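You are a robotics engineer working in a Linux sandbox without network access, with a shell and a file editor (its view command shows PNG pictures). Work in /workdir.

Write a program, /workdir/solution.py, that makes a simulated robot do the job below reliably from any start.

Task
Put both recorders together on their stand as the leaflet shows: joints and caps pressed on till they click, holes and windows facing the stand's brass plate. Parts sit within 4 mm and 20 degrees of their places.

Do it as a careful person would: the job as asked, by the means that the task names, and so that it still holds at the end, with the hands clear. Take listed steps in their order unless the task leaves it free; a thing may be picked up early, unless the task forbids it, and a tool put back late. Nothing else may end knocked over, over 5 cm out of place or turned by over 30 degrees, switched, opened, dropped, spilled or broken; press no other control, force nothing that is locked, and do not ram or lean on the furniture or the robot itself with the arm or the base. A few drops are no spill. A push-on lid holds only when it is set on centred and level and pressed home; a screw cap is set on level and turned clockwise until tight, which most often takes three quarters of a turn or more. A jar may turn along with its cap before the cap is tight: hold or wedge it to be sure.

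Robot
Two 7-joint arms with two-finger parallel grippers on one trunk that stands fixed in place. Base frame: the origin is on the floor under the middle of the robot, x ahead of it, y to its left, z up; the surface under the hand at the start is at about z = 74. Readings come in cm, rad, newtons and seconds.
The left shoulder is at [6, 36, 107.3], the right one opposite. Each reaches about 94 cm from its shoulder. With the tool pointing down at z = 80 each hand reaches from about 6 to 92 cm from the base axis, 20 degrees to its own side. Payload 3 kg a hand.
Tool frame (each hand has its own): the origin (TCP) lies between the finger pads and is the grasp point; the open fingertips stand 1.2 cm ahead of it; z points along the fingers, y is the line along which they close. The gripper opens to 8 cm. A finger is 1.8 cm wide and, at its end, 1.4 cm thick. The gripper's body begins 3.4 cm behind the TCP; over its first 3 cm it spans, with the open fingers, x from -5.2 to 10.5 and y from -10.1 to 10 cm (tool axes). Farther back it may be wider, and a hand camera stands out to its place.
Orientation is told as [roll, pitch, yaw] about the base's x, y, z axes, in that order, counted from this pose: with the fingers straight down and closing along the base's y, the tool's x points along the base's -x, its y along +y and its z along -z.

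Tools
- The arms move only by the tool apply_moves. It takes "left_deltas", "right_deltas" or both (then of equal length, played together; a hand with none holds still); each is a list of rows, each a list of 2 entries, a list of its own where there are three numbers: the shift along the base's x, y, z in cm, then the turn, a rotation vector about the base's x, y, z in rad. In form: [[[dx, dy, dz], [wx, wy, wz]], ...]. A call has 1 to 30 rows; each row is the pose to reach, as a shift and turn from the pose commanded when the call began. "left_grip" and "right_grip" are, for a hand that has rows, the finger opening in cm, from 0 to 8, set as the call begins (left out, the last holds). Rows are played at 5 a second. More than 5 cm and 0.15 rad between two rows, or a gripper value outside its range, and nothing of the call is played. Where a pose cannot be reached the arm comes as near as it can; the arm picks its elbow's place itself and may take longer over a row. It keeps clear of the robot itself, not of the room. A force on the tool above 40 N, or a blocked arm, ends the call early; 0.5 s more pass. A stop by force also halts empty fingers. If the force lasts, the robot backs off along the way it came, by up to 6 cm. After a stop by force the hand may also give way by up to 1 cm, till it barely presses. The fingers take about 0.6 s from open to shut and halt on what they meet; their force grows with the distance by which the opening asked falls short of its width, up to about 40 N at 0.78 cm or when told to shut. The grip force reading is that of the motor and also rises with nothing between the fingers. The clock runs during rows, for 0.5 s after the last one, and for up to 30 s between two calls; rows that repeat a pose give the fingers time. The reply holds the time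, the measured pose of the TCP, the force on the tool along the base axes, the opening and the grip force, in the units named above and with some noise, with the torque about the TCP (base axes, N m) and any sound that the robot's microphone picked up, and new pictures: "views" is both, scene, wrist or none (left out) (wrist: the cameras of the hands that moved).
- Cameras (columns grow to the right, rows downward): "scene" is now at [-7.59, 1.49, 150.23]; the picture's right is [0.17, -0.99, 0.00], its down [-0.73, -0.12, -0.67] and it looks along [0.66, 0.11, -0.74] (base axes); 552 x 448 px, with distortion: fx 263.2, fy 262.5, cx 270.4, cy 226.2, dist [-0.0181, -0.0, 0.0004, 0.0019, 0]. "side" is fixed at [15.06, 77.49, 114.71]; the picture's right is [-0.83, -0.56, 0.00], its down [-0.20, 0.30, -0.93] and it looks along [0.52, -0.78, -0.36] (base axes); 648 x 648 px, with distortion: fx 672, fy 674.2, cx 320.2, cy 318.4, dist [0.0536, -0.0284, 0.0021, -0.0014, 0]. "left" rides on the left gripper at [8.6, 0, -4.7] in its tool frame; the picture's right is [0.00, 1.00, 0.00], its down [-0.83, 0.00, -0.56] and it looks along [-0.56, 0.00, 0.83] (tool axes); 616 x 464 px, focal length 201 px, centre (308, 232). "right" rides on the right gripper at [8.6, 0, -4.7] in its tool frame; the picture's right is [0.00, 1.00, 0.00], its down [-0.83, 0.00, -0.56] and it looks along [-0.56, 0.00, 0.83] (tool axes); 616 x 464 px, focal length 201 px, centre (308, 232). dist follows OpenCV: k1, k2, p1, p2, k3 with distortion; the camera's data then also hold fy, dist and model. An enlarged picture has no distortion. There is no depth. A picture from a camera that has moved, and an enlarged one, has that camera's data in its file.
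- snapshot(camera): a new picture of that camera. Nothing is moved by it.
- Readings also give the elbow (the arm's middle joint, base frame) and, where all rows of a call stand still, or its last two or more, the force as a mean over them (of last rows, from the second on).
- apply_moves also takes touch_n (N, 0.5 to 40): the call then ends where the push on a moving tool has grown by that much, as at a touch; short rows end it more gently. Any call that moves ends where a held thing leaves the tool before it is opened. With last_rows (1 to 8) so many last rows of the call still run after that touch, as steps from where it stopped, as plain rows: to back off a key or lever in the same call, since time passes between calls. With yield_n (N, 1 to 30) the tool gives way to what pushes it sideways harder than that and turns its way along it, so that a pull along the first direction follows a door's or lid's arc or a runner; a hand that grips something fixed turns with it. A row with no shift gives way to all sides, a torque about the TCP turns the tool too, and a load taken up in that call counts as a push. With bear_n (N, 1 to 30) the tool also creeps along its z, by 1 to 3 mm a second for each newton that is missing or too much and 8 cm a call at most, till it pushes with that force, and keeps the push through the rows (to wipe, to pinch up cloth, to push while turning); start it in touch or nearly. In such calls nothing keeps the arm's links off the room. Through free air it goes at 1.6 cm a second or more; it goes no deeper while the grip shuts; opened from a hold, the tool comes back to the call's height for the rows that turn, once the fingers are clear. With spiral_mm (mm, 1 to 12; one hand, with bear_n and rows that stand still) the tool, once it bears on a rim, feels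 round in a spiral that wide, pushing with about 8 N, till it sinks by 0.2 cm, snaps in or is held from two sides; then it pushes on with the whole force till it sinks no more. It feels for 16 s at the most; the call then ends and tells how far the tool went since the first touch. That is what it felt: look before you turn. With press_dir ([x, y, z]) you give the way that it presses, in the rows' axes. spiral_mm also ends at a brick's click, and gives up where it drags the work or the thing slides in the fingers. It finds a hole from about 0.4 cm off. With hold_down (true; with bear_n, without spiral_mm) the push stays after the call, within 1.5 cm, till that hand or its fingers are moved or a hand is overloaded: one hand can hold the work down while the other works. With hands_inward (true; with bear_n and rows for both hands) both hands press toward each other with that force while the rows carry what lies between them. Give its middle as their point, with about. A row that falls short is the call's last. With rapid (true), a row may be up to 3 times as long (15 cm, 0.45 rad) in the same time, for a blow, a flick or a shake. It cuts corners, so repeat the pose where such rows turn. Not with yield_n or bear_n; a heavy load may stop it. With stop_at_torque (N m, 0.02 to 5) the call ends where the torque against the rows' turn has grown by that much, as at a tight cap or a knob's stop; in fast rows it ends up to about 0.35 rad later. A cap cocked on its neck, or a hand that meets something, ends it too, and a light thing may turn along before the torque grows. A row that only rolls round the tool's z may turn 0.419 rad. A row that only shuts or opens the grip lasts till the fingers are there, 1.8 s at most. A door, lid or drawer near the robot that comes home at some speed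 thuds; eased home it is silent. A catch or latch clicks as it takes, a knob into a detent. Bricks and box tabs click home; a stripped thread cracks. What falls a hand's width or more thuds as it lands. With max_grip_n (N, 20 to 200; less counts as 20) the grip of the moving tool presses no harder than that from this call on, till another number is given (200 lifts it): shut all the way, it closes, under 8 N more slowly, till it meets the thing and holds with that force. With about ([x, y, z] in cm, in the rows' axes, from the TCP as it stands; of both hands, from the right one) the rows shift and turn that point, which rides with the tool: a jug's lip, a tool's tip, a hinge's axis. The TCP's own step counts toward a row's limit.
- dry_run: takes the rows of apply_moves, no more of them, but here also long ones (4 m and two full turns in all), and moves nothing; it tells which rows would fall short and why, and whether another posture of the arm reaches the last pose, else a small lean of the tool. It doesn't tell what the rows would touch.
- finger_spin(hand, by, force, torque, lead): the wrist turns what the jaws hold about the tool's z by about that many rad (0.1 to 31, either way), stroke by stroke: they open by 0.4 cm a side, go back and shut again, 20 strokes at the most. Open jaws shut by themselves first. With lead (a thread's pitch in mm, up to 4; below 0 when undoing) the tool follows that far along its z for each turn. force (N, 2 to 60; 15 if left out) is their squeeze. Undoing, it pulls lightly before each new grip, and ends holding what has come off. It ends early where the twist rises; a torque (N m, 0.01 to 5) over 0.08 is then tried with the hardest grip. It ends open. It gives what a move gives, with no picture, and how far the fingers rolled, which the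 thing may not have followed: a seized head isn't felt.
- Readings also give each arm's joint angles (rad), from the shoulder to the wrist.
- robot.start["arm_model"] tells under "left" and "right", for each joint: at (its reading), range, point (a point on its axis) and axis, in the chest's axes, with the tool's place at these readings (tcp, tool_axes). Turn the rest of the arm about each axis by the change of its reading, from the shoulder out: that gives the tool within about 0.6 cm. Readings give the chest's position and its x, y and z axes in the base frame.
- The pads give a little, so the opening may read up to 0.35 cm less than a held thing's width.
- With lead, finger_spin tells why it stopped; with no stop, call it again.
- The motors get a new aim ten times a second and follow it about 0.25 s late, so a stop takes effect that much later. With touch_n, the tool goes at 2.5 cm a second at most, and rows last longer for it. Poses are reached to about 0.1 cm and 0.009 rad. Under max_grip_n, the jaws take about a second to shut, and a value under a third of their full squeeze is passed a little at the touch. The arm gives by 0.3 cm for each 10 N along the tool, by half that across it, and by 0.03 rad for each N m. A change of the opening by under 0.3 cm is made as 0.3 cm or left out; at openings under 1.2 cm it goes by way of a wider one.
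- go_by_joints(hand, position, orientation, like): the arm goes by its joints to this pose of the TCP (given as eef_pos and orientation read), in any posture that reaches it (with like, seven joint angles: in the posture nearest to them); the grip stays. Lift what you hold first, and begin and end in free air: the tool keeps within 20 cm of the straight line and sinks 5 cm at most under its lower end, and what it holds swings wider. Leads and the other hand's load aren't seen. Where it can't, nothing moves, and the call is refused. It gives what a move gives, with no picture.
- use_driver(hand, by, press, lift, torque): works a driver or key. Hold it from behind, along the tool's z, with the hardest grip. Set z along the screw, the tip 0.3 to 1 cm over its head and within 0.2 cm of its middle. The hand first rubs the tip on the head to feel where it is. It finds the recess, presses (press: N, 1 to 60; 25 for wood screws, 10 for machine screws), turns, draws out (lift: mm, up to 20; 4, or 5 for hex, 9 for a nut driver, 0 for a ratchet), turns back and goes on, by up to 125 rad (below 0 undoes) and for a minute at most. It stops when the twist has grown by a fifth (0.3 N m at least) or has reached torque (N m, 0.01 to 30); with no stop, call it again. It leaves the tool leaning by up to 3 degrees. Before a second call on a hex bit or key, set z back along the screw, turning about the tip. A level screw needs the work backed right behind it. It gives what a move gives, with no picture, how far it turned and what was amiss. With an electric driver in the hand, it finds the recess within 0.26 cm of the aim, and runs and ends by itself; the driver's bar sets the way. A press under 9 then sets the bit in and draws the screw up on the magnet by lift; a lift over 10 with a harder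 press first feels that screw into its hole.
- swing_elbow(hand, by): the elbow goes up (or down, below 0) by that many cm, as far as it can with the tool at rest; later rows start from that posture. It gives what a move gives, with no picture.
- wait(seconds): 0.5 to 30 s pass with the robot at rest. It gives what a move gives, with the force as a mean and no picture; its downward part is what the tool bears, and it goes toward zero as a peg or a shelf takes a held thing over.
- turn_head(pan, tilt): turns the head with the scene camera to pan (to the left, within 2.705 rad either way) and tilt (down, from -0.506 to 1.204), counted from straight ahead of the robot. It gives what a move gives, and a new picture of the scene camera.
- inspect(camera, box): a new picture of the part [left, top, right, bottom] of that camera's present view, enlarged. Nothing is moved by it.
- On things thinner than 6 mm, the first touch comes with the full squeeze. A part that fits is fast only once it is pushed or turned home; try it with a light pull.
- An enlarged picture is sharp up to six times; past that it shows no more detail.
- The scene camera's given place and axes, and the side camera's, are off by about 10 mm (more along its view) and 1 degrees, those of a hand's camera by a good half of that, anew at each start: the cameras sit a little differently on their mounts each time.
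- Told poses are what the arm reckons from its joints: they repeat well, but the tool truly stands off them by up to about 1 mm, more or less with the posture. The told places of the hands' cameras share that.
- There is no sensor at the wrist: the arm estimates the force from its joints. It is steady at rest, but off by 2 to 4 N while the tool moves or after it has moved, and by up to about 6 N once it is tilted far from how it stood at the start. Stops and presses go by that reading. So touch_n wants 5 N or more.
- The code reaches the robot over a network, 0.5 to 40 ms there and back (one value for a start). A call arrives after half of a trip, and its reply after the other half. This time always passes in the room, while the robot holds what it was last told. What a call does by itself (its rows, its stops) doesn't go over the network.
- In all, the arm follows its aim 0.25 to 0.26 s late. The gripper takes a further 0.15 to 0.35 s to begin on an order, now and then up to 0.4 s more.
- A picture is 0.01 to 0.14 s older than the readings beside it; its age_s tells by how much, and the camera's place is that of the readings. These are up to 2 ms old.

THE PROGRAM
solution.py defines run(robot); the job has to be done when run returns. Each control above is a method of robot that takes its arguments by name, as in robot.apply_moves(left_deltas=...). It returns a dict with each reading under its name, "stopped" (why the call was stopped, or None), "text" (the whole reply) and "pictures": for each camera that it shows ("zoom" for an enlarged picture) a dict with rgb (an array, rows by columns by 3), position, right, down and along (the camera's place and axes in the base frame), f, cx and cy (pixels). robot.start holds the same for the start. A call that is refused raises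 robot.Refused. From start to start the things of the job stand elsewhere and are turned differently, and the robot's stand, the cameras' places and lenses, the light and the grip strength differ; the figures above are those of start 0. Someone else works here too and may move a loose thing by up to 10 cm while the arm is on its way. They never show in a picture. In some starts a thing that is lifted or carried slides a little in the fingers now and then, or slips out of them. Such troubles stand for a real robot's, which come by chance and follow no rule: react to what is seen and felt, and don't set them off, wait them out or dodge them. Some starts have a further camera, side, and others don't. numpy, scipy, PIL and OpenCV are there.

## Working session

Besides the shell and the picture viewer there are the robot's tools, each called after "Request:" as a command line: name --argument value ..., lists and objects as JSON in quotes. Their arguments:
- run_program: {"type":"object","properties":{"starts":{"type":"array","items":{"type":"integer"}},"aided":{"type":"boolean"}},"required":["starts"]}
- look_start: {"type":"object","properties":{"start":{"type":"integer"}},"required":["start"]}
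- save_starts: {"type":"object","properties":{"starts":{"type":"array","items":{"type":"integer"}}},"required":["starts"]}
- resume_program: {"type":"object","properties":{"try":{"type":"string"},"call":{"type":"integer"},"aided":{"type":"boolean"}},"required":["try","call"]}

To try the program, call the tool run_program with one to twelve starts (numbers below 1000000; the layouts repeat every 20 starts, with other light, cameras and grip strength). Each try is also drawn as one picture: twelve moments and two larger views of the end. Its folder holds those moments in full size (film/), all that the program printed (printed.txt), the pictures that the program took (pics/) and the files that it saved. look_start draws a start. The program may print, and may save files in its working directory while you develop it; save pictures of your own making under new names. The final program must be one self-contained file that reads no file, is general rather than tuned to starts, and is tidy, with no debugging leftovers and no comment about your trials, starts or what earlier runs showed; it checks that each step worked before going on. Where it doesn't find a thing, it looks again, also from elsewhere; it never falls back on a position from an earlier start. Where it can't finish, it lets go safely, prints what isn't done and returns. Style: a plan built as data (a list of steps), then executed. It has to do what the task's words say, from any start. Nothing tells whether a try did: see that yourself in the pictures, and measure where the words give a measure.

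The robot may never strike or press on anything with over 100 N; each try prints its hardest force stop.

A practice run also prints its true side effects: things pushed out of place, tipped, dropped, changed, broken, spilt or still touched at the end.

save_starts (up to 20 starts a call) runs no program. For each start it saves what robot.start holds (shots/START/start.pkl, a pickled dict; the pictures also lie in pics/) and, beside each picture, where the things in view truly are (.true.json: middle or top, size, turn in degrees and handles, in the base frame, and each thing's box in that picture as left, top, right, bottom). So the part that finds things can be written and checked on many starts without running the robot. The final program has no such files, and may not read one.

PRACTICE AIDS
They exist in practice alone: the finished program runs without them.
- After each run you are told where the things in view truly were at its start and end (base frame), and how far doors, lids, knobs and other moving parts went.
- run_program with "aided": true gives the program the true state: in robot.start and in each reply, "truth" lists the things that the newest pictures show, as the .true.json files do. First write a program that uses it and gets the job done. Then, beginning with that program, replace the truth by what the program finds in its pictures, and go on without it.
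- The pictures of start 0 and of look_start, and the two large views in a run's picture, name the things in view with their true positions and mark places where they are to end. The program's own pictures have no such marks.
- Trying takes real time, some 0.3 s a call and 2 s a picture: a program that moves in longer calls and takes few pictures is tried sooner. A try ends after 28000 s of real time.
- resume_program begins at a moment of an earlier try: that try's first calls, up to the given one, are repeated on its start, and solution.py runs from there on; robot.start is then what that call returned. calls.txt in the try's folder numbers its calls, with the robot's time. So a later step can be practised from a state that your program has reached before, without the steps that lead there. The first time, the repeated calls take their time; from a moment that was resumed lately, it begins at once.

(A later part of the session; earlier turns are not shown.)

```bash
cd /workdir && wc -l src/*.py && cat dev/mk.sh && cat dev/spy.py && cat src/00_head.py src/10_geometry.py src/20_shapes.py
```

```text
    21 src/00_head.py
   186 src/10_geometry.py
   134 src/20_shapes.py
   155 src/30_room.py
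   188 src/35_things.py
   213 src/40_vision.py
   187 src/45_search.py
   228 src/60_arm.py
   203 src/70_cell.py
   207 src/75_grasps.py
   279 src/80_skills.py
    39 src/90_plan.py
  2040 total
#!/bin/sh
# mk.sh X.py [last module]: experiment build
cd /workdir; cat $(ls src/[0-9]*.py | awk -v m="src/${2:-99}" '$0<m') dev/log.py dev/$1 > solution.py

# ======== development spy
import sys as _sys, os as _os
_NAMES={'cream body':'cream body joint','cream head':'cream head joint','brown body':'brown body joint','brown head':'brown head joint','brown foot':'brown foot joint','cream cap':'cream mouthpiece cap','brown cap':'brown mouthpiece cap','stand':'recorder stand','sopranino board':'sopranino parts board','descant board':'descant parts board'}
_S=dict(n=0,truth={},pics=[],cell=None,depth=0,log=open('log.txt','w'),t0=_time.process_time())
def _say(*a):
    c=_S['cell']; print('%4d %6.1f c%5.1f'%(_S['n'],c.reading['clock'] if c else 0,_time.process_time()-_S['t0']),' '*_S['depth'],*a,file=_S['log'],flush=True)
_print=print
def print(*a,**k):
    if 'file' not in k: _say('>>>',*a,*([[f.name for f in _tb.extract_tb(_sys.exc_info()[2]) if f.name[0]!='_'][1:]] if _sys.exc_info()[0] else []))
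    _print(*a,**k)
def _err(th):
    t=_S['truth'].get(_NAMES.get(th.name))
    if th.pose is None: return 'None'
    if not t: return '%s'%np.round(th.middle,1)
    d=th.middle-t['centre']
    if not isinstance(th,Part): return 'err %s yaw %.1f'%(np.round(d[:2],2),np.degrees(wrap(np.arctan2(th.pose[1,0],th.pose[0,0])-np.radians(t['yaw']))))
    tilt=np.degrees(angle_between(th.pose[:3,2],Z)); s='err %s tilt %.0f/%d'%(np.round(d,2),tilt,t['tilt'])
    if tilt<25 and th.keyed: s+=' yaw %.0f'%np.degrees(wrap(np.arctan2(th.pose[1,0],th.pose[0,0])+np.pi/2-np.radians(t['yaw'])))
    return s+(' age %d'%(_S['n']-t['n']) if _S['n']-t['n']>6 else '')
def _tal(th): return ' '.join('%d/%d'%(a,b) for a,b in th.tally.T)
_call=Cell.call
def _c(self,tool,**k):
    _S['cell']=self; _S['n']+=1
    try: r=_call(self,tool,**k)
    except self.robot.Refused as e: _say('REFUSED',tool,str(e)[:60],k.get('hand')); _S.setdefault('ref',[]).append((_S['n'],k,[(a.kin,a.q,a.gap) for a in self.arms])); dump('ref',[(n,k,[x[1:] for x in v]) for n,k,v in _S['ref']]); _S['n']-=1; raise
    for t in r.get('truth') or []:
        o=_S['truth'].get(t['name']); th=[x for x in self.things if _NAMES[x.name]==t['name']]; held=bool(th) and th[0].bearer in self.arms
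        if o and th and not held and not o.get('held') and norm(np.subtract(o['centre'],t['centre']))>.4: _say('! MOVED',t['name'],o['centre'],'at',o['n'],'->',t['centre'],t['tilt'])
        _S['truth'][t['name']]=dict(t,n=_S['n'],held=held)
    for a in self.arms:
        if a.held and _NAMES[a.held.name] in _S['truth']: _S['truth'][_NAMES[a.held.name]]['held']=True
    heard=[l for l in r['text'].split('\n') if 'heard' in l or 'short' in l]
    if (r.get('stopped') or heard) and not (_S.get('press') and (heard==['heard: snap'] or 'as much as was asked' in str(r['stopped']))): _say('!',tool,str(r.get('stopped'))[:110],*[h[:120] for h in heard])
    if _S.get('press'): a=_S['press']; _S['curve'].append('%.2f:%.0f'%(a.pose[2,3]-_S['seat'][2],(a.force-_S['f0'])[2])+('(%.2f)'%norm((a.pose[:3,3]-_S['seat'])[:2]) if not _S['curve'] else '')+'S'*bool(r['stopped'])+'!'*('snap' in r['text']))
    return r
Cell.call=_c
_pic=Arm.picture
def _p(self,box):
    s=_pic(self,box); s.n=_S['n']; c=self.cell
    _S['pics'].append(dict(n=s.n,arm=self.name,f=s.f,centre=s.centre,told=s.told,error=s.error.copy(),white=s.white,tool=self.pose,gap=self.gap,screens=[(o.name if o else None,b) for o,b in s.screens],
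        things={t.name:(t.pose,t.marks,getattr(t.bearer,'name',None)) for t in c.things},truth={k:v for k,v in _S['truth'].items()},stack=[f.name for f in _tb.extract_stack() if not f.name.startswith('_')][-5:]))
    return s
Arm.picture=_p
def _spy(name,before=None,after=None,owner=None):
    o=getattr(owner,name) if owner else globals()[name]
    def _w(*a,**k):
        if before: _say(name,before(*a,**k))
        _S['depth']+=bool(before)
        try: r=o(*a,**k)
        finally: _S['depth']-=bool(before)
        if after: _say(name+':',after(r,*a,**k))
        return r
    setattr(owner,name,_w) if owner else globals().__setitem__(name,_w)
def _g(g): return 'z%.1f t%.0f a%.0f s%.1f'%(g[2,3],np.degrees(np.arcsin(-np.clip(g[2,2],-1,1))),np.degrees(np.arctan2(-g[1,2],-g[0,2])),np.hypot(*g[:2,3]))+(' ENDS' if held_by_ends(g) else '')
_ns=lambda scans:[getattr(s,'n',None) for s in scans]
_spy('shut_in',None,lambda r,c,p,e:'%s %s'%(r,p.name))
_spy('carry_out',lambda c,s:s.part.upper())
_spy('take',lambda a,p,g:(a.name,_g(g)),lambda r,a,p,g:'gap %.2f want %.2f'%(a.gap,p.width_at(g)-.15))
_spy('hand_over',lambda *a:''); _spy('push_home',lambda *a:''); _spy('set_down',lambda *a:''); _spy('mount',lambda a,st,pl,po,t:(a.name,'any turn'*t))
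_spy('recognised',None,lambda r,t:'%s %s %s %s'%(bool(r),t.name,_tal(t),_err(t)))
_spy('check_hold',None,lambda r,a,*m:'slid %.2f %s'%(r,_g(inv(a.held.local))))
_spy('settle',None,lambda r,t,sc,*a:'%s %s %s %s col %.2f %s'%(bool(r),t.name,_ns(sc),_tal(t),colour_rating(t,sc,t.pose[None])[0] if t.pose is not None else 0,_err(t)))
_spy('find_marks',None,lambda r,p,sc:'%s %s %s %s'%(bool(r),_ns(sc),_tal(p),_err(p)))
_spy('measure',None,lambda r,sc,p,b,j:'%s %s'%(r is not None and np.sqrt(np.linalg.eigvalsh(r)),_ns(sc)))
_spy('misfit',None,lambda r,p,g:'aside %.2f height %.2f lean %.3f turn %.2f'%r)
_spy('watch_stand',None,None,Cell)
_spy('examine',lambda c,p,*g:p.name,None,Cell); _spy('survey',lambda c,w,*a:w.name,None,Cell)
_spy('get_bearings',lambda c:'',lambda r,c:''.join('\n      %s %s %s'%(t.name,_err(t),_tal(t)) for t in c.things),Cell)
_press=press
def press(arm,seat,*a):
    e=(_err(arm.held) if arm.held else 'PUSH')+' off %.2f'%norm((arm.pose-seat)[:2,3]); _S.update(press=arm,seat=seat[:3,3],f0=arm.force,curve=[])
    try: return _press(arm,seat,*a)
    finally: _S['press']=None; _say('press',arm.held and arm.held.name,e,'|',*_S['curve'])
_run=run
def run(robot):
    for t in robot.start.get('truth') or []: _S['truth'][t['name']]=dict(t,n=0)
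    try: _run(robot)
    except Exception: _say(_tb.format_exc()); raise
    finally: dump('pics',_S['pics']); _say('end rss',__import__('resource').getrusage(0).ru_maxrss//1024)
"""Puts a sopranino and a descant recorder together on their stand, in the leaflet's order."""
from dataclasses import dataclass
from functools import cached_property
from itertools import islice, product

import cv2
import numpy as np
from numpy.linalg import inv, norm
from scipy.ndimage import gaussian_filter1d
from scipy.spatial.distance import cdist
from scipy.spatial.transform import Rotation


class Trouble(Exception):
    """Something did not go as it should."""


class NoWay(Trouble):
    """An arm cannot get to where it should go."""


# ---------------------------------------------------------------- geometry (cm, rad)

X, Y, Z = np.eye(3)
TOOL_DOWN = np.diag([-1.0, 1.0, -1.0])


def unit(v):
    v = np.asarray(v, float)
    return v / (np.linalg.norm(v, axis=-1, keepdims=True) + 1e-12)


def wrap(angle):
    return (angle + np.pi) % (2 * np.pi) - np.pi


def rot(axis, angle):
    """Rotation matrices about the x (0), y (1) or z (2) axis."""
    angle = np.asarray(angle, float)
    m = np.zeros(angle.shape + (3, 3))
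    i, j = (axis + 1) % 3, (axis + 2) % 3
    m[..., axis, axis] = 1
    m[..., i, i] = m[..., j, j] = np.cos(angle)
    m[..., j, i] = np.sin(angle)
    m[..., i, j] = -m[..., j, i]
    return m


def pose(R=np.eye(3), p=(0, 0, 0)):
    R, p = np.asarray(R, float), np.asarray(p, float)
    m = np.zeros(np.broadcast_shapes(R.shape[:-2], p.shape[:-1]) + (4, 4))
    m[..., :3, :3], m[..., :3, 3], m[..., 3, 3] = R, p, 1
    return m


def shift(x=0.0, y=0.0, z=0.0):
    return pose(p=(x, y, z))


def spin(angle):
    return pose(rot(2, angle))


def twist(v):
    """The pose for a shift v[:3] and a rotation vector v[3:]."""
    return pose(cv2.Rodrigues(np.array(v[3:6], float))[0], v[:3])


def moved(P, by):
    return pose(P[..., :3, :3], P[..., :3, 3] + by)


def frame(z, x, p=(0, 0, 0)):
    """The pose at p with the given z axis and its x axis as near to x as can be."""
    z = unit(z)
    y = unit(np.cross(z, x))
    return pose(np.stack([np.cross(y, z), y, np.broadcast_to(z, y.shape)], -1), p)


def apply(P, points):
    return np.asarray(points, float) @ np.swapaxes(P[..., :3, :3], -1, -2) + P[..., None, :3, 3]


def at(P, point):
    return P[..., :3, :3] @ np.asarray(point, float) + P[..., :3, 3]


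def rotvec(R):
    return Rotation.from_matrix(R).as_rotvec()


def from_angles(position, angles):
    return pose(rot(2, angles[2]) @ rot(1, angles[1]) @ rot(0, angles[0]) @ TOOL_DOWN, position)


def to_angles(P):
    m = P[:3, :3] @ TOOL_DOWN
    yaw, pitch = np.arctan2(m[1, 0], m[0, 0]), np.arctan2(-m[2, 0], np.hypot(m[0, 0], m[1, 0]))
    rest = rot(1, -pitch) @ rot(2, -yaw) @ m
    return [float(np.arctan2(rest[2, 1], rest[1, 1])), float(pitch), float(yaw)]


def between(A, B, t):
    """Poses on the straight way from A to B."""
    t = np.asarray(t, float)[..., None]
    turn = Rotation.from_rotvec(t * rotvec(B[:3, :3] @ A[:3, :3].T)).as_matrix()
    return pose(turn @ A[:3, :3], A[:3, 3] + t * (B[:3, 3] - A[:3, 3]))


def angle_between(a, b):
    return np.arccos(np.clip(np.sum(unit(a) * unit(b), -1), -1, 1))


def cheapest_each(groups, costs, count=1):
    """The indices of the count lowest costs in each group."""
    order = np.lexsort((costs, groups))
    return order[np.arange(len(order)) - np.searchsorted(groups[order], groups[order]) < count]


# ---------------------------------------------------------------- arm kinematics

class Kinematics:
    """One arm: joints about z and y in turn, with the lengths taken from the arm model."""

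    def __init__(self, model, chest):
        points = np.array(model["point"] + [model["tcp"]], float)
        axes = unit(model["axis"])
        for j, reading in enumerate(model["at"]):
            back = Rotation.from_rotvec(-reading * axes[j]).as_matrix()
            points[j + 1:] = (points[j + 1:] - points[j]) @ back.T + points[j]
            axes[j + 1:] = axes[j + 1:] @ back.T
        self.sense = np.sign(axes[0, 2])
        self.shoulder = points[0] + chest
        self.upper, self.fore, self.hand = ((points[b] - points[a]) * [1, 0, 1]
                                            for a, b in ((0, 3), (3, 4), (4, 7)))
        self.low, self.high = np.array(model["range"]).T

    def links(self, q):
        """Poses of the upper arm, the forearm, the wrist and the tool."""
        q, s = np.asarray(q, float), self.sense
        upper = rot(2, s * q[..., 0]) @ rot(1, q[..., 1]) @ rot(2, s * q[..., 2])
        elbow = upper @ rot(1, q[..., 3])
        fore = elbow @ rot(2, s * q[..., 4])
        wrist = fore @ rot(1, q[..., 5])
        centre = self.shoulder + upper @ self.upper + elbow @ self.fore
        return (pose(upper, self.shoulder), pose(fore, centre), pose(wrist, centre),
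                pose(wrist @ rot(2, s * q[..., 6]), centre + wrist @ self.hand))

    def tool(self, q):
        return self.links(q)[3]

    def room(self, q):
        """How far the postures are from the joints' stops and from the stretched elbow."""
        return np.minimum(np.minimum(q - self.low, self.high - q).min(-1), q[..., 3] - 0.45)

    def postures(self, P, steps=40, last=None):
        """All postures that reach the poses P, by steps of the last joint: (pose index, angles)."""
        P, s = P.reshape(-1, 4, 4), self.sense
        if last is None:
            last = np.linspace(self.low[6], self.high[6], steps + 2)[1:-1]
        index, q7 = np.repeat(np.arange(len(P)), len(last)), np.tile(last, len(P))
        wrist = P[index, :3, :3] @ rot(2, -s * q7)
        d = np.einsum("nji,nj->ni", wrist, self.shoulder - P[index, :3, 3] + wrist @ self.hand)
        a, b = norm(self.upper), norm(self.fore)
        cosine = ((d * d).sum(1) - a * a - b * b) / (2 * a * b)
        q4 = (np.arccos(np.clip(cosine, -1, 1)) + np.arctan2(self.upper[0], self.upper[2])
              - np.arctan2(self.fore[0], self.fore[2]))
        v = -(rot(1, -q4) @ self.upper) - self.fore
        ratio = v[:, 2] / np.hypot(d[:, 0], d[:, 2])
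        ok = (abs(cosine) < 1) & (abs(ratio) < 1)
        index, q7, wrist, d, q4, v, ratio = (w[ok] for w in (index, q7, wrist, d, q4, v, ratio))
        found = []
        for bend in (1, -1):
            q6 = wrap(bend * np.arccos(ratio) - np.arctan2(d[:, 0], d[:, 2]) - 1.3) + 1.3
            u = np.einsum("nij,nj->ni", rot(1, q6), d)
            q5 = wrap(np.arctan2(0, v[:, 0]) - np.arctan2(u[:, 1], u[:, 0]))
            R = wrist @ rot(1, -q6) @ rot(2, -q5) @ rot(1, -q4)
            for m in (1, -1):
                found.append(np.c_[s * np.arctan2(m * R[:, 1, 2], m * R[:, 0, 2]),
                                   m * np.arccos(np.clip(R[:, 2, 2], -1, 1)),
                                   s * np.arctan2(m * R[:, 2, 1], -m * R[:, 2, 0]), q4, s * q5, q6, q7])
        q = np.vstack(found)
        ok = self.room(q) > 0
        return np.tile(index, 4)[ok], q[ok]

    def follow(self, q, P):
        """The postures near q that reach the poses P, and whether they do."""
        q = np.array(q, float).reshape(-1, 7)
        P = np.broadcast_to(P, (len(q), 4, 4))
        for _ in range(8):
            upper, fore, wrist, tool = self.links(q)
            error = np.c_[(P[:, :3, 3] - tool[:, :3, 3]) / 30,
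                          rotvec(P[:, :3, :3] @ tool[:, :3, :3].swapaxes(1, 2))]
            if abs(error).max(initial=0) < 1e-4:
                break
            s = self.sense
            axes = np.stack([np.broadcast_to(s * Z, (len(q), 3)), rot(2, s * q[:, 0])[:, :, 1],
                             s * upper[:, :3, 2], upper[:, :3, 1], s * fore[:, :3, 2],
                             fore[:, :3, 1], s * tool[:, :3, 2]], 1)
            pivots = np.stack([upper[:, :3, 3]] * 3 + [at(upper, self.upper)]
                              + [wrist[:, :3, 3]] * 2 + [tool[:, :3, 3]], 1)
            J = np.concatenate([np.cross(axes, tool[:, None, :3, 3] - pivots) / 30, axes], 2)
            step = (J @ np.linalg.solve(J.swapaxes(1, 2) @ J + 1e-4 * np.eye(6), error[..., None]))[..., 0]
            q += step / np.maximum(1, abs(step).max(1, keepdims=True) / 0.4)
        return q, abs(error).max(1) < 3e-3


# ---------------------------------------------------------------- shapes of the things

BROWN, CREAM, BLACK, CORK, BRASS, SLATE, WOOD, PALE, HOLLOW = range(9)
FLANK, CREASE, MARK = range(3)


class Shape:
    """A thing's looks in its own frame: cones, creases between two faces, and surface samples."""

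    def __init__(self):
        self.lathes, self.cones = [], []
        self.creases = np.zeros((0, 19))   # point, tangent, normals, way into the first face, colours, weight, mark
        self.samples = np.zeros((0, 7))    # point, normal, colour
        self.marks = np.zeros((0, 7))      # the samples that tell how the thing is turned about its axis

    @staticmethod
    def _rows(*columns):
        n = max(len(c) for c in columns if np.ndim(c) == 2)
        return np.hstack([np.broadcast_to(np.atleast_1d(c), (n, np.shape(np.atleast_1d(c))[-1])) for c in columns])

    def crease(self, points, tangent, normal_a, normal_b, into_a, colour_a, colour_b, weight=1.0, mark=False):
        rows = self._rows(points, tangent, normal_a, normal_b, into_a, colour_a, colour_b, weight, mark)
        self.creases = np.vstack([self.creases, rows])

    def line(self, a, b, normal_a, normal_b, into_a, colour_a, colour_b, count, **more):
        points = np.linspace(a, b, 2 * count + 1)[1::2]
        self.crease(points, unit(np.subtract(b, a)), normal_a, normal_b, into_a, colour_a, colour_b, **more)

    def sample(self, points, normal, colour, mark=False):
        rows = self._rows(points, normal, colour)
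        if mark:
            self.marks = np.vstack([self.marks, rows])
        else:
            self.samples = np.vstack([self.samples, rows])

    def lathe(self, profile, origin=(0, 0, 0)):
        """A turned solid; profile rows are (z, radius, colour of the band up to the next row)."""
        profile, origin = np.array(profile, float), np.array(origin, float)
        self.lathes.append((profile, origin))
        way = unit(np.diff(profile[:, :2], axis=0))

        def ring(count, offset=0.0):
            angle = (np.arange(count) + offset) * 2 * np.pi / count
            return np.c_[np.cos(angle), np.sin(angle), np.zeros(count)]

        for i, (dz, dr) in enumerate(way):
            (z0, r0, colour), (z1, r1, _) = profile[i], profile[i + 1]
            length = np.hypot(z1 - z0, r1 - r0)
            if dz > 0.3:
                for t in (np.arange(count := int(length / 0.3) + 1) + 0.5) / count:
                    self.cones.append((*origin, z0 + t * (z1 - z0), r0 + t * (r1 - r0), dz, dr, colour))
            for k, t in enumerate((np.arange(count := round(length / 0.7)) + 0.5) / max(count, 1)):
                out = ring(12 if dz > 0.3 else 5, k / 2)
                self.sample(origin + out * (r0 + t * (r1 - r0)) + Z * (z0 + t * (z1 - z0)), out * dz - Z * dr, colour)
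            if i and r0 > 0:
                out, (ez, er), before = ring(24, 0.5), way[i - 1], profile[i - 1, 2]
                if before != colour or ez * dr - er * dz < -0.1:
                    self.crease(origin + out * r0 + Z * z0, np.cross(Z, out), out * dz - Z * dr, out * ez - Z * er,
                                out * dr + Z * dz, colour, before)

    def hole(self, z, height, rings):
        """A finger hole on the +x side: rings are (radius, colour inside, colour outside)."""
        out = np.c_[np.zeros(8), np.cos(angle := np.arange(8) * np.pi / 4), np.sin(angle)]
        centre = np.array([height, 0, z])
        for radius, inside, outside in rings:
            self.crease(centre + radius * out, np.cross(X, out), X, X, -out, inside, outside, mark=True)
        self.sample(centre + 0.4 * rings[0][0] * out[::2], X, rings[0][1], mark=True)
        self.sample(centre + (rings[0][0] + 0.07) * out, X, rings[0][2], mark=True)

    def patch(self, centre, u, v, inside, outside, mark=False):
        """A flat rectangle with the half sides u and v; it faces along u x v."""
        centre, u, v = (np.array(w, float) for w in (centre, u, v))
        normal = unit(np.cross(u, v))
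        for a, b in ((u, v), (-u, v), (v, u), (-v, u)):
            self.line(centre + a - b, centre + a + b, normal, normal, -unit(a), inside, outside,
                      int(norm(b) / 0.2) + 1, mark=mark)
        self.sample([centre + a * u + b * v for a in (-0.7, 0, 0.7) for b in np.linspace(-0.8, 0.8, 5)],
                    normal, inside, mark)

    def slab(self, half_x, half_y, low, top, bevel, colour, side_colour):
        """A flat block with bevelled upper edges."""
        for a, b in ((X * half_x, Y * half_y), (-X * half_x, Y * half_y), (Y * half_y, X * half_x),
                     (-Y * half_y, X * half_x)):
            out = unit(a)
            rims = [(a - bevel * out + top * Z, Z, unit(out + Z) if bevel else out, -out, colour, side_colour)]
            if bevel:
                rims += [(a + (top - bevel) * Z, out, unit(out + Z), -Z, colour, colour),
                         (a + low * Z, out, -Z, Z, colour, colour)]
            for middle, *faces in rims:
                self.line(middle - 0.85 * b, middle + 0.85 * b, *faces, 20, weight=0.5)
            for inset in (0.3, 0.7, 0.95):
                self.sample(np.linspace(a - b, a + b, 9) * inset + top * Z, Z, colour)
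            self.sample(np.linspace(a - b, a + b, 9) + 1.5 * out, Z, PALE)

    def hidden(self, points, eye):
        """Which of the points the turned solids hide from the eye."""
        steps = np.array([0.08, 0.16, 0.3, 0.5, 0.75, 1.0, 1.4, 1.9, 2.5, 3.3, 4.5, 6, 8])
        way = points[:, None] + steps[:, None] * unit(eye - points)[:, None]
        blocked = np.zeros(len(points), bool)
        for profile, origin in self.lathes:
            local = way - origin
            z = profile[:, 0] + np.arange(len(profile)) * 1e-6
            radius = np.interp(local[..., 2], z, profile[:, 1], left=0, right=0)
            blocked |= (np.hypot(local[..., 0], local[..., 1]) < radius - 0.025).any(1)
        return blocked

    def edges(self, eye, marks=True):
        """The edges as the eye sees them: points, tangents, ways to the known side, its colour, weights, kinds."""
        c = self.creases
        to_eye = unit(eye - c[:, :3])
        face_a, face_b = (c[:, 6:9] * to_eye).sum(1), (c[:, 9:12] * to_eye).sum(1)
        facing = np.maximum(face_a, face_b)
        convex = (c[:, 12:15] * c[:, 9:12]).sum(1) < -0.05
        outline = convex & (face_a * face_b < 0) & (facing > 0.06)
        border = (np.minimum(face_a, face_b) > np.where(c[:, 18] > 0, 0.4, 0.12)) & (c[:, 15] != c[:, 16])
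        use_b = ((face_a < 0) | (c[:, 15] == HOLLOW))[:, None]
        into_b = np.cross(c[:, 9:12], np.cross(c[:, 12:15], c[:, 6:9])) * -1
        rows = [np.c_[c[:, :6], np.where(use_b, into_b, c[:, 12:15]), np.where(use_b, c[:, 16:17], c[:, 15:16]),
                      c[:, 17] * (outline | border) * (marks | (c[:, 18] == 0)), np.where(c[:, 18], MARK, CREASE)]]
        if self.cones:
            k = np.array(self.cones)
            e, (z, r, dz, dr, colour) = eye - k[:, :3], k[:, 3:].T
            cosine = (dz * r + dr * (e[:, 2] - z)) / (dz * np.hypot(e[:, 0], e[:, 1]) + 1e-9)
            for side in (1, -1):
                angle = np.arctan2(e[:, 1], e[:, 0]) + side * np.arccos(np.clip(cosine, -1, 1))
                out = np.c_[np.cos(angle), np.sin(angle), np.zeros(len(k))]
                rows.append(np.c_[k[:, :3] + out * r[:, None] + Z * z[:, None], out * dr[:, None] + Z * dz[:, None],
                                  Z * dr[:, None] - out * dz[:, None], colour, abs(cosine) < 0.9,
                                  np.full(len(k), FLANK)])
        rows = np.vstack(rows)
        rows[:, 10] *= ~self.hidden(rows[:, :3], eye)
        return rows
```

```bash
cd /workdir && cat src/30_room.py src/35_things.py
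```

```text
# ---------------------------------------------------------------- obstacles and paths

def grid(xs, ys, zs, radius):
    return [(x, y, z, radius) for x in xs for y in ys for z in zs]


# Balls (x, y, z, radius) that cover the links, each in the frame of its link.
LINK_BALLS = [
    np.array([(0, 0, 10, 7), (0, 0, 19, 6.5), (4, 0, 26, 6.5), (8.2, 5, 31.6, 6.7), (8.2, -5, 31.6, 6.7)]),
    np.array([(0, 0, -29, 6.5), (0, 0, -23, 6.3), (0, 3.5, -18, 5.6), (0, 7, -13, 4.8), (0, 8.5, -7, 5),
              (0, 8, 0, 5.8), (0, 3.5, 0, 5.8)]),
    np.array([(0, -1, 0, 5.4), (-4.4, 0, 0, 5.4), (-8.8, 0, -4.5, 5), (-8.8, 0, 0, 5), (-8.8, 0, 4, 4.8)])]
HAND_BALLS = np.array(
    grid([0], np.linspace(-8.3, 8.3, 11), [-5.2], 2.0)
    + grid([-1.2, 1.2], np.linspace(-8.3, 8.3, 8), [-5.6, -8.6], 2.1)
    + grid([-1.6, 1.6], [-1.6, 1.6], [-12.3], 2.9) + grid([0], [-7, 7], [-12.5], 3.0)
    + grid([-4.2], [-0.6, 0.6], [-5.5, -7.4], 1.6) + [(9.0, 0, -5.4, 2.7), (6.2, 0, -7.6, 1.7), (4, 0, -9, 1.7)])
FINGER_BALLS = np.array(grid([-0.62, 0, 0.62], [0.3, 1.1], [-0.5, 0.2, 0.87], 0.3)
                        + [(0, 1.3, -1.6, 1.0), (0, 1.6, -2.7, 1.25)])
JOINT_SWEEP = np.array([70, 70, 50, 50, 25, 28, 12.0])   # how far a radian of each joint may carry the hand
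SKIN = 4.0


def carried(P, balls):
    """The balls as they stand when their frame is at the poses P."""
    centres = apply(P, balls[:, :3])
    return np.concatenate([centres, np.broadcast_to(balls[:, 3:], centres.shape[:-1] + (1,))], -1)


def finger_balls(gap):
    one = FINGER_BALLS + [0, gap / 2, 0, 0]
    return np.vstack([one, one * [1, -1, 1, 1]])


def hand_balls(gap, padding=0.0):
    return np.vstack([finger_balls(gap), HAND_BALLS + [0, 0, 0, padding]])


def link_balls(kin, links):
    return np.concatenate([carried(P, balls * [1, kin.sense, 1, 1]) for P, balls in zip(links, LINK_BALLS)], -2)


def box(P, size):
    """An obstacle: a box about the origin of P."""
    return P, np.array(size, float) / 2, False


def drum(P, radius, low, high):
    """An obstacle: a cylinder on the z axis of P."""
    return P @ shift(z=(low + high) / 2), np.array([radius, radius, (high - low) / 2]), True


def clearance(balls, solids, others=None):
    """For each set of balls, the least distance (up to SKIN) to the solids and the other balls."""
    flat = balls.reshape(-1, 4)
    least = np.full(len(flat), SKIN)
    lows, highs = (flat[:, :3] - flat[:, 3:] - SKIN).T.copy(), (flat[:, :3] + flat[:, 3:] + SKIN).T.copy()

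    def within(low, high):
        near = np.flatnonzero(lows[2] < high[2])
        for k in (1, 0, 2):
            near = near[(lows[k, near] < high[k]) & (highs[k, near] > low[k])]
        return near

    for P, half, is_round in solids:
        span = abs(P[:3, :3]) @ half
        near = within(P[:3, 3] - span, P[:3, 3] + span)
        if len(near):
            local = abs((flat[near, :3] - P[:3, 3]) @ P[:3, :3])
            if is_round:
                local[:, :2] = np.hypot(local[:, 0], local[:, 1])[:, None] * [1, 0]
            d = local - half
            distance = norm(np.maximum(d, 0), axis=1) + np.minimum(d.max(1), 0)
            least[near] = np.minimum(least[near], distance - flat[near, 3])
    if others is not None:
        near = within((others[:, :3] - others[:, 3:]).min(0), (others[:, :3] + others[:, 3:]).max(0))
        for part in np.array_split(near, len(near) // 20000 + 1):
            if len(part):
                distance = (cdist(flat[part, :3], others[:, :3]) - others[:, 3]).min(1)
                least[part] = np.minimum(least[part], distance - flat[part, 3])
    return least.reshape(balls.shape[:-1]).min(-1)


class Space:
    """What one arm, with its hand and load (balls in the tool frame), has to keep clear of."""

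    def __init__(self, kin, load, solids, others):
        self.kin, self.load, self.solids, self.others = kin, load, solids, others
        self.post = [drum(pose(p=kin.shoulder), 11, -40, 7)]

    def at_tool(self, P):
        return clearance(carried(P, self.load), self.solids, self.others)

    def of_links(self, q):
        """Clearance of the links, which count as 1 cm thicker, and of the hand from its own arm."""
        links = self.kin.links(q)
        arm = link_balls(self.kin, links)
        hand = carried(links[3], self.load[::3])
        own = norm(hand[..., None, :3] - arm[..., None, :10, :3], axis=-1) - hand[..., None, 3] - arm[..., None, :10, 3]
        return np.minimum.reduce([clearance(arm, self.solids, self.others) - 1.0, own.min((-1, -2)),
                                  clearance(np.concatenate([hand, arm[..., 9:, :]], -2), self.post)])

    def at(self, q):
        return np.minimum(self.at_tool(self.kin.tool(q)), self.of_links(q))

    def path(self, start, goal, zone, rng, margin=2.0):
        """Postures to pass on a free way from start to goal, or None: trees grow from both till they meet.
        The tool stays between the two corners of the zone, as far as the ends allow."""
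        kin, ends = self.kin, np.array([start, goal])
        end_room, tips = self.at(ends), kin.tool(ends)[:, :3, 3]
        low, high = np.minimum(zone[0], tips.min(0) - 4), np.maximum(zone[1], tips.max(0) + 4)

        def free(a, b, count=None):
            q = np.linspace(a, b, count or int(np.max(abs(b - a) @ JOINT_SWEEP, initial=0) / 2) + 3)
            away, tip = abs(q[..., None, :] - ends) @ JOINT_SWEEP, kin.tool(q)[..., :3, 3]
            clear = self.at(q) >= np.minimum(margin, (end_room - 0.25 + 0.05 * away).min(-1))
            return (clear & ((tip > low) & (tip < high)).all(-1)).all(0)

        def joined(a, b):
            return free(a, b, 12) and free(a, b)

        def branch(tree, k):
            return [] if k < 0 else [tree[k, :7], *branch(tree, int(tree[k, 7]))]

        if joined(start, goal):
            return [goal]
        trees, scale = [np.r_[q, -1][None] for q in ends], np.sqrt(JOINT_SWEEP)     # rows: posture, parent
        for turn in range(120):
            tree, other = trees[turn % 2], trees[1 - turn % 2]
            if turn < 2:
                P = kin.tool(tree[0, :7])
                lifts = np.array([7 * Z, 16 * Z, -8 * P[:3, 2], 10 * Z - 12 * P[:3, 2], 8 * Z - 15 * X])
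                near, new = np.zeros(5, int), kin.follow(tree[[0] * 5, :7], moved(P, lifts))[0]
            else:
                t = rng.random((20, 1))
                aims = start * t + goal * (1 - t) + rng.normal(0, 0.8, (20, 7)) - [0, 0.4, 0, 0, 0, 0, 0]
                near = cdist(aims * scale, tree[:, :7] * scale).argmin(1)
                way = aims - tree[near, :7]
                new = tree[near, :7] + way * rng.uniform(10, 70, (20, 1)) / (abs(way) @ JOINT_SWEEP)[:, None]
            good = (kin.room(new) > 0.06) & free(tree[near, :7], new, 4)
            if good.any():
                good[good] = free(tree[near[good], :7], new[good])
            tree = trees[turn % 2] = np.vstack([tree, np.c_[new, near][good]])
            apart = cdist(new[good] * scale, other[:, :7] * scale)
            for k in np.argsort(apart.min(1))[:4]:
                if joined(new[good][k], other[apart[k].argmin(), :7]):
                    way = branch(tree, len(tree) - good.sum() + k)[::-1] + branch(other, apart[k].argmin())
                    way, stops = way[::-1 if turn % 2 else 1], [0]
                    while (here := stops[-1]) < len(way) - 1:
                        stops.append(next(n for n in range(len(way) - 1, here, -1)
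                                          if n == here + 1 or joined(way[here], way[n])))
                    return [way[n] for n in stops[1:]]
        return None


# ---------------------------------------------------------------- the things of the job

TABLE = 74.0
STAND_TOP = 2.6
BRUSH = 0.25    # the fingertips may brush the table and the boards: as obstacles these count as that much lower


def held_by_ends(grasp):
    return abs(grasp[2, 1]) > 0.9


class Thing:
    """A thing in the room: its looks, the obstacles it makes, and its pose once it is found."""

    def __init__(self, name, shape, blocks=(), pivot=0.0):
        self.name, self.shape, self.blocks = name, shape, list(blocks)
        self.pivot = pivot      # height on its axis about which turns are told
        self.bearer = None      # the hand or the stand with which it moves
        self.local = None       # its pose on the bearer, or in the room if it has none
        self.marks = True       # whether its turn about its axis is known
        self.tally = np.zeros((2, 3))   # by kind, its edge points that the last fit bore out, and that were in sight

    @property
    def pose(self):
        return self.bearer.pose @ self.local if self.bearer else self.local

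    @pose.setter
    def pose(self, P):
        self.local = inv(self.bearer.pose) @ P if self.bearer else P

    def pass_to(self, bearer):
        self.bearer, self.pose = bearer, self.pose

    @property
    def support(self):
        return self.tally[0].sum() / (self.tally[1].sum() + 2)

    @property
    def middle(self):
        return at(self.pose, self.pivot * Z)

    def solids(self, P=None):
        P = self.pose if P is None else P
        return [] if P is None else [(P @ place, half, is_round) for place, half, is_round in self.blocks]


class Part(Thing):
    """A recorder part: z runs from its lower end up its axis, and its holes or window face along x."""

    def __init__(self, name, profile, sites, holes=(), window=None, beak=None):
        shape = Shape()
        shape.lathe(profile)
        if beak:                # above this height it is not round
            shape.cones = [cone for cone in shape.cones if cone[3] < beak]
            shape.creases = shape.creases[shape.creases[:, 2] < beak]
        self.profile = np.array(profile, float)[:, :2]
        self.length, self.radius = self.profile.max(0)
        self.cradled = self.length > 8      # the long parts lie between posts on the boards
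        self.sites = sites      # heights at which the pads get a good hold
        for z, raised, rings in holes:
            shape.hole(z, self.radius_at(z) + raised, rings)
        if window:
            height, half_width, low, high, inside, outside = window
            shape.patch((height, 0, (low + high) / 2), Y * half_width, Z * (high - low) / 2, inside, outside, mark=True)
        self.keyed = bool(holes or window)
        cuts = np.linspace(0, self.length, int(self.length / 4.6) + 2 + self.keyed)
        blocks = [drum(pose(), self.radius_at(np.linspace(a, b, 40)).max(), a, b) for a, b in zip(cuts, cuts[1:])]
        super().__init__(name, shape, blocks, self.length / 2)
        self.marks = False
        self.home = False       # whether it has been pressed home in its joint
        self.misses = []        # tool poses at which the fingers failed to take it

    @property
    def ends(self):
        return apply(self.pose, [0 * Z, self.length * Z])

    def radius_at(self, z):
        return np.interp(z, self.profile[:, 0] + np.arange(len(self.profile)) * 1e-6, self.profile[:, 1], 0, 0)

    def opening(self, grasp=np.eye(4)):
        """The fingers' gap for going round it."""
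        return 0.8 + (self.length if held_by_ends(grasp) else 2 * self.radius)

    def width_at(self, grasp):
        return self.length if held_by_ends(grasp) else 2 * self.radius_at(grasp[2, 3] + np.linspace(-0.7, 0.7, 15)).max()

    def balls(self):
        z = np.linspace(0.6, self.length - 0.6, int(self.length / 0.9) + 1)
        radii = self.radius_at(z[:, None] + np.linspace(-0.6, 0.6, 7)).max(1)
        return np.c_[np.zeros((len(z), 2)), z, radii]


def make_parts():
    B, C, K, H = BROWN, CREAM, BLACK, HOLLOW

    def ringed(radius, width=0.158):
        return [(radius, K, C), (radius + width, C, B)]

    return [
        Part("cream body",
             [(0, 0, H), (0, .4, K), (0, 1.22, K), (.22, 1.22, K), (1.0, .905, C), (2.62, .8, C), (3.23, .995, C),
              (4.02, .995, C), (4.44, .815, C), (15.69, .955, C), (15.69, .745, CORK), (16.9, .745, CORK),
              (16.9, 0, CORK)],
             sites=(7.3, 9.5, 11.9, 14.6),
             holes=[(3.62, 0, [(.246, K, C)])] + [(5.835 + 1.558 * k, 0, [(.293, K, C)]) for k in range(6)]),
        Part("cream head",
             [(0, 0, H), (0, .705, K), (0, 1.015, K), (.21, 1.157, K), (1.22, 1.157, K), (1.64, 1.024, C),
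              (1.95, .98, C), (5.76, .93, K), (6.0, 1.096, K), (6.685, 1.096, K), (6.785, .894, K), (7.54, .874, K),
              (8.9, .577, K), (8.9, 0, K)],
             sites=(0.8, 2.9, 3.78, 6.35), window=(.96, .422, 3.625, 5.544, K, C), beak=7.5),
        Part("cream cap",
             [(0, 0, H), (0, .936, C), (0, 1.132, C), (2.556, 1.086, C), (2.7, .927, C), (2.7, 0, C)],
             sites=(0.3, 1.35, 2.3)),
        Part("brown foot",
             [(0, 0, H), (0, .528, C), (0, 1.6, C), (.41, 1.6, C), (1.206, 1.144, B), (2.98, .947, B), (3.59, 1.068, B),
              (4.095, 1.349, B), (5.49, 1.349, C), (5.8, 1.204, C), (5.8, .907, H), (5.8, 0, H)],
             sites=(2.5, 4.8), holes=[(4.74, 0, ringed(.23, .122))]),
        Part("brown body",
             [(0, 0, CORK), (0, .793, CORK), (1.275, .793, B), (1.275, .976, B), (16.4, 1.177, B), (16.4, .977, CORK),
              (18, .977, CORK), (18, 0, CORK)],
             sites=(6.3, 8.4, 10.5, 12.5, 15.3),
             holes=[(z, .04, ringed(r)) for z, r in ((3.275, .185), (5.285, .26), (7.295, .211), (9.51, .286),
                                                     (11.53, .286), (13.55, .236))]),
        Part("brown head",
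             [(0, 0, H), (0, 1.065, C), (0, 1.3, C), (.305, 1.556, C), (1.73, 1.556, C), (2.216, 1.343, B),
              (2.61, 1.242, B), (7.595, 1.196, C), (7.985, 1.484, C), (8.8, 1.484, C), (8.9, 1.229, C),
              (10.02, 1.183, C), (11.7, .833, C), (11.7, 0, C)],
             sites=(1.05, 3.7, 5.15, 8.55), window=(1.272, .559, 4.79, 6.823, C, B), beak=10.0),
        Part("brown cap",
             [(0, 0, H), (0, 1.244, B), (0, 1.472, B), (3.36, 1.413, B), (3.5, 1.26, B), (3.5, 0, B)],
             sites=(0.5, 1.75, 2.8))]


PEGS = {"thin peg": (5.01, 0.795, 0.327), "thick peg": (-5.01, 0.795, 0.427)}   # x and y on the stand, radius
PEG_HEIGHT = 3.15


def make_stand(covered=()):
    """The stand's frame lies on the table, with the brass plate toward -y; covered pegs are left out."""
    shape = Shape()
    shape.slab(10.0, 4.485, 0.72, STAND_TOP + 0.03, 0.25, WOOD, WOOD)
    shape.patch((0, -3.215, STAND_TOP + 0.03), X * 3.02, Y * 0.713, BRASS, WOOD)
    blocks = [box(shift(z=STAND_TOP / 2), (20, 9, STAND_TOP))]
    for x, y, radius in (peg for name, peg in PEGS.items() if name not in covered):
        low, top = STAND_TOP + 0.03, STAND_TOP + PEG_HEIGHT
        shape.lathe([(low, 0, CORK), (low, radius, CORK), (top - 0.1, radius, CORK), (top, radius - 0.1, CORK),
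                     (top, 0, CORK)], (x, y, 0))
        blocks.append(drum(shift(x, y), radius, low, top))
    return Thing("stand", shape, blocks, STAND_TOP)


def make_board(name, cradles):
    """A parts board; cradles are (x, y, half the gap between the two posts, their height)."""
    shape = Shape()
    shape.slab(9.5, 11.0, 0, 0.6, 0, SLATE, CORK)
    posts = [box(shift(x + side * (gap + 0.2), y, height / 2), (0.4, 0.8, height))
             for x, y, gap, height in cradles for side in (1, -1)]
    return Thing(name, shape, [box(shift(z=0.3 - BRUSH), (19, 22, 0.6))] + posts)


def make_boards():
    return [make_board("sopranino board", [(5.96, -3.0, .87, 2.4), (5.96, 5.2, .96, 2.4),
                                           (-5.04, 1.8, 1.0, 2.4), (-5.04, 4.75, .97, 2.4)]),
            make_board("descant board", [(-4.53, -6.0, 1.04, 2.7), (-4.53, 4.9, 1.18, 2.7),
                                         (4.46, 1.8, 1.27, 2.7), (4.46, 5.5, 1.23, 2.7)])]


def make_fingers(gap):
    """What a hand's camera sees of its own pads and of the edge of the hand, in the tool frame."""
    shape = Shape()
    for side in (1, -1):
        def line(a, b, normal_a, normal_b, into, colour, count):
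            ends = [np.array([x, side * (y + gap / 2), z]) for x, y, z in (a, b)]
            shape.line(*ends, normal_a, normal_b, into, BLACK, colour, count)

        line((.875, .967, -.3), (.875, .965, .62), X, X, -side * Y, PALE, 8)
        line((.7, .802, -.678), (-.6, .802, -.678), -Z, -Z, -side * Y, PALE, 6)
        line((.875, .2, .922), (.875, .85, .922), X, Z, -Z, BLACK, 5)
        line((-.716, .2, -.678), (-.716, .75, -.678), -Z, -X, X, BLACK, 5)
        for colour, points in ((BLACK, product([.875], (.2, .5, .85), (-.45, .15, .75))),
                               (BLACK, product((-.5, .3), (.2, .7), [-.678])),
                               (PALE, product([.875], [1.17], (-.4, -.1, .2, .5))),
                               (PALE, product((-.3, .4), (1.05, 1.3), [-.8]))):
            shape.sample([(x, side * (y + gap / 2), z) for x, y, z in points], X, colour)
    shape.line((1.615, -3.5, -3.536), (1.615, 3.5, -3.536), X, Z, -Z, PALE, PALE, 16, weight=0.5)
    return Thing("fingers", shape)
```

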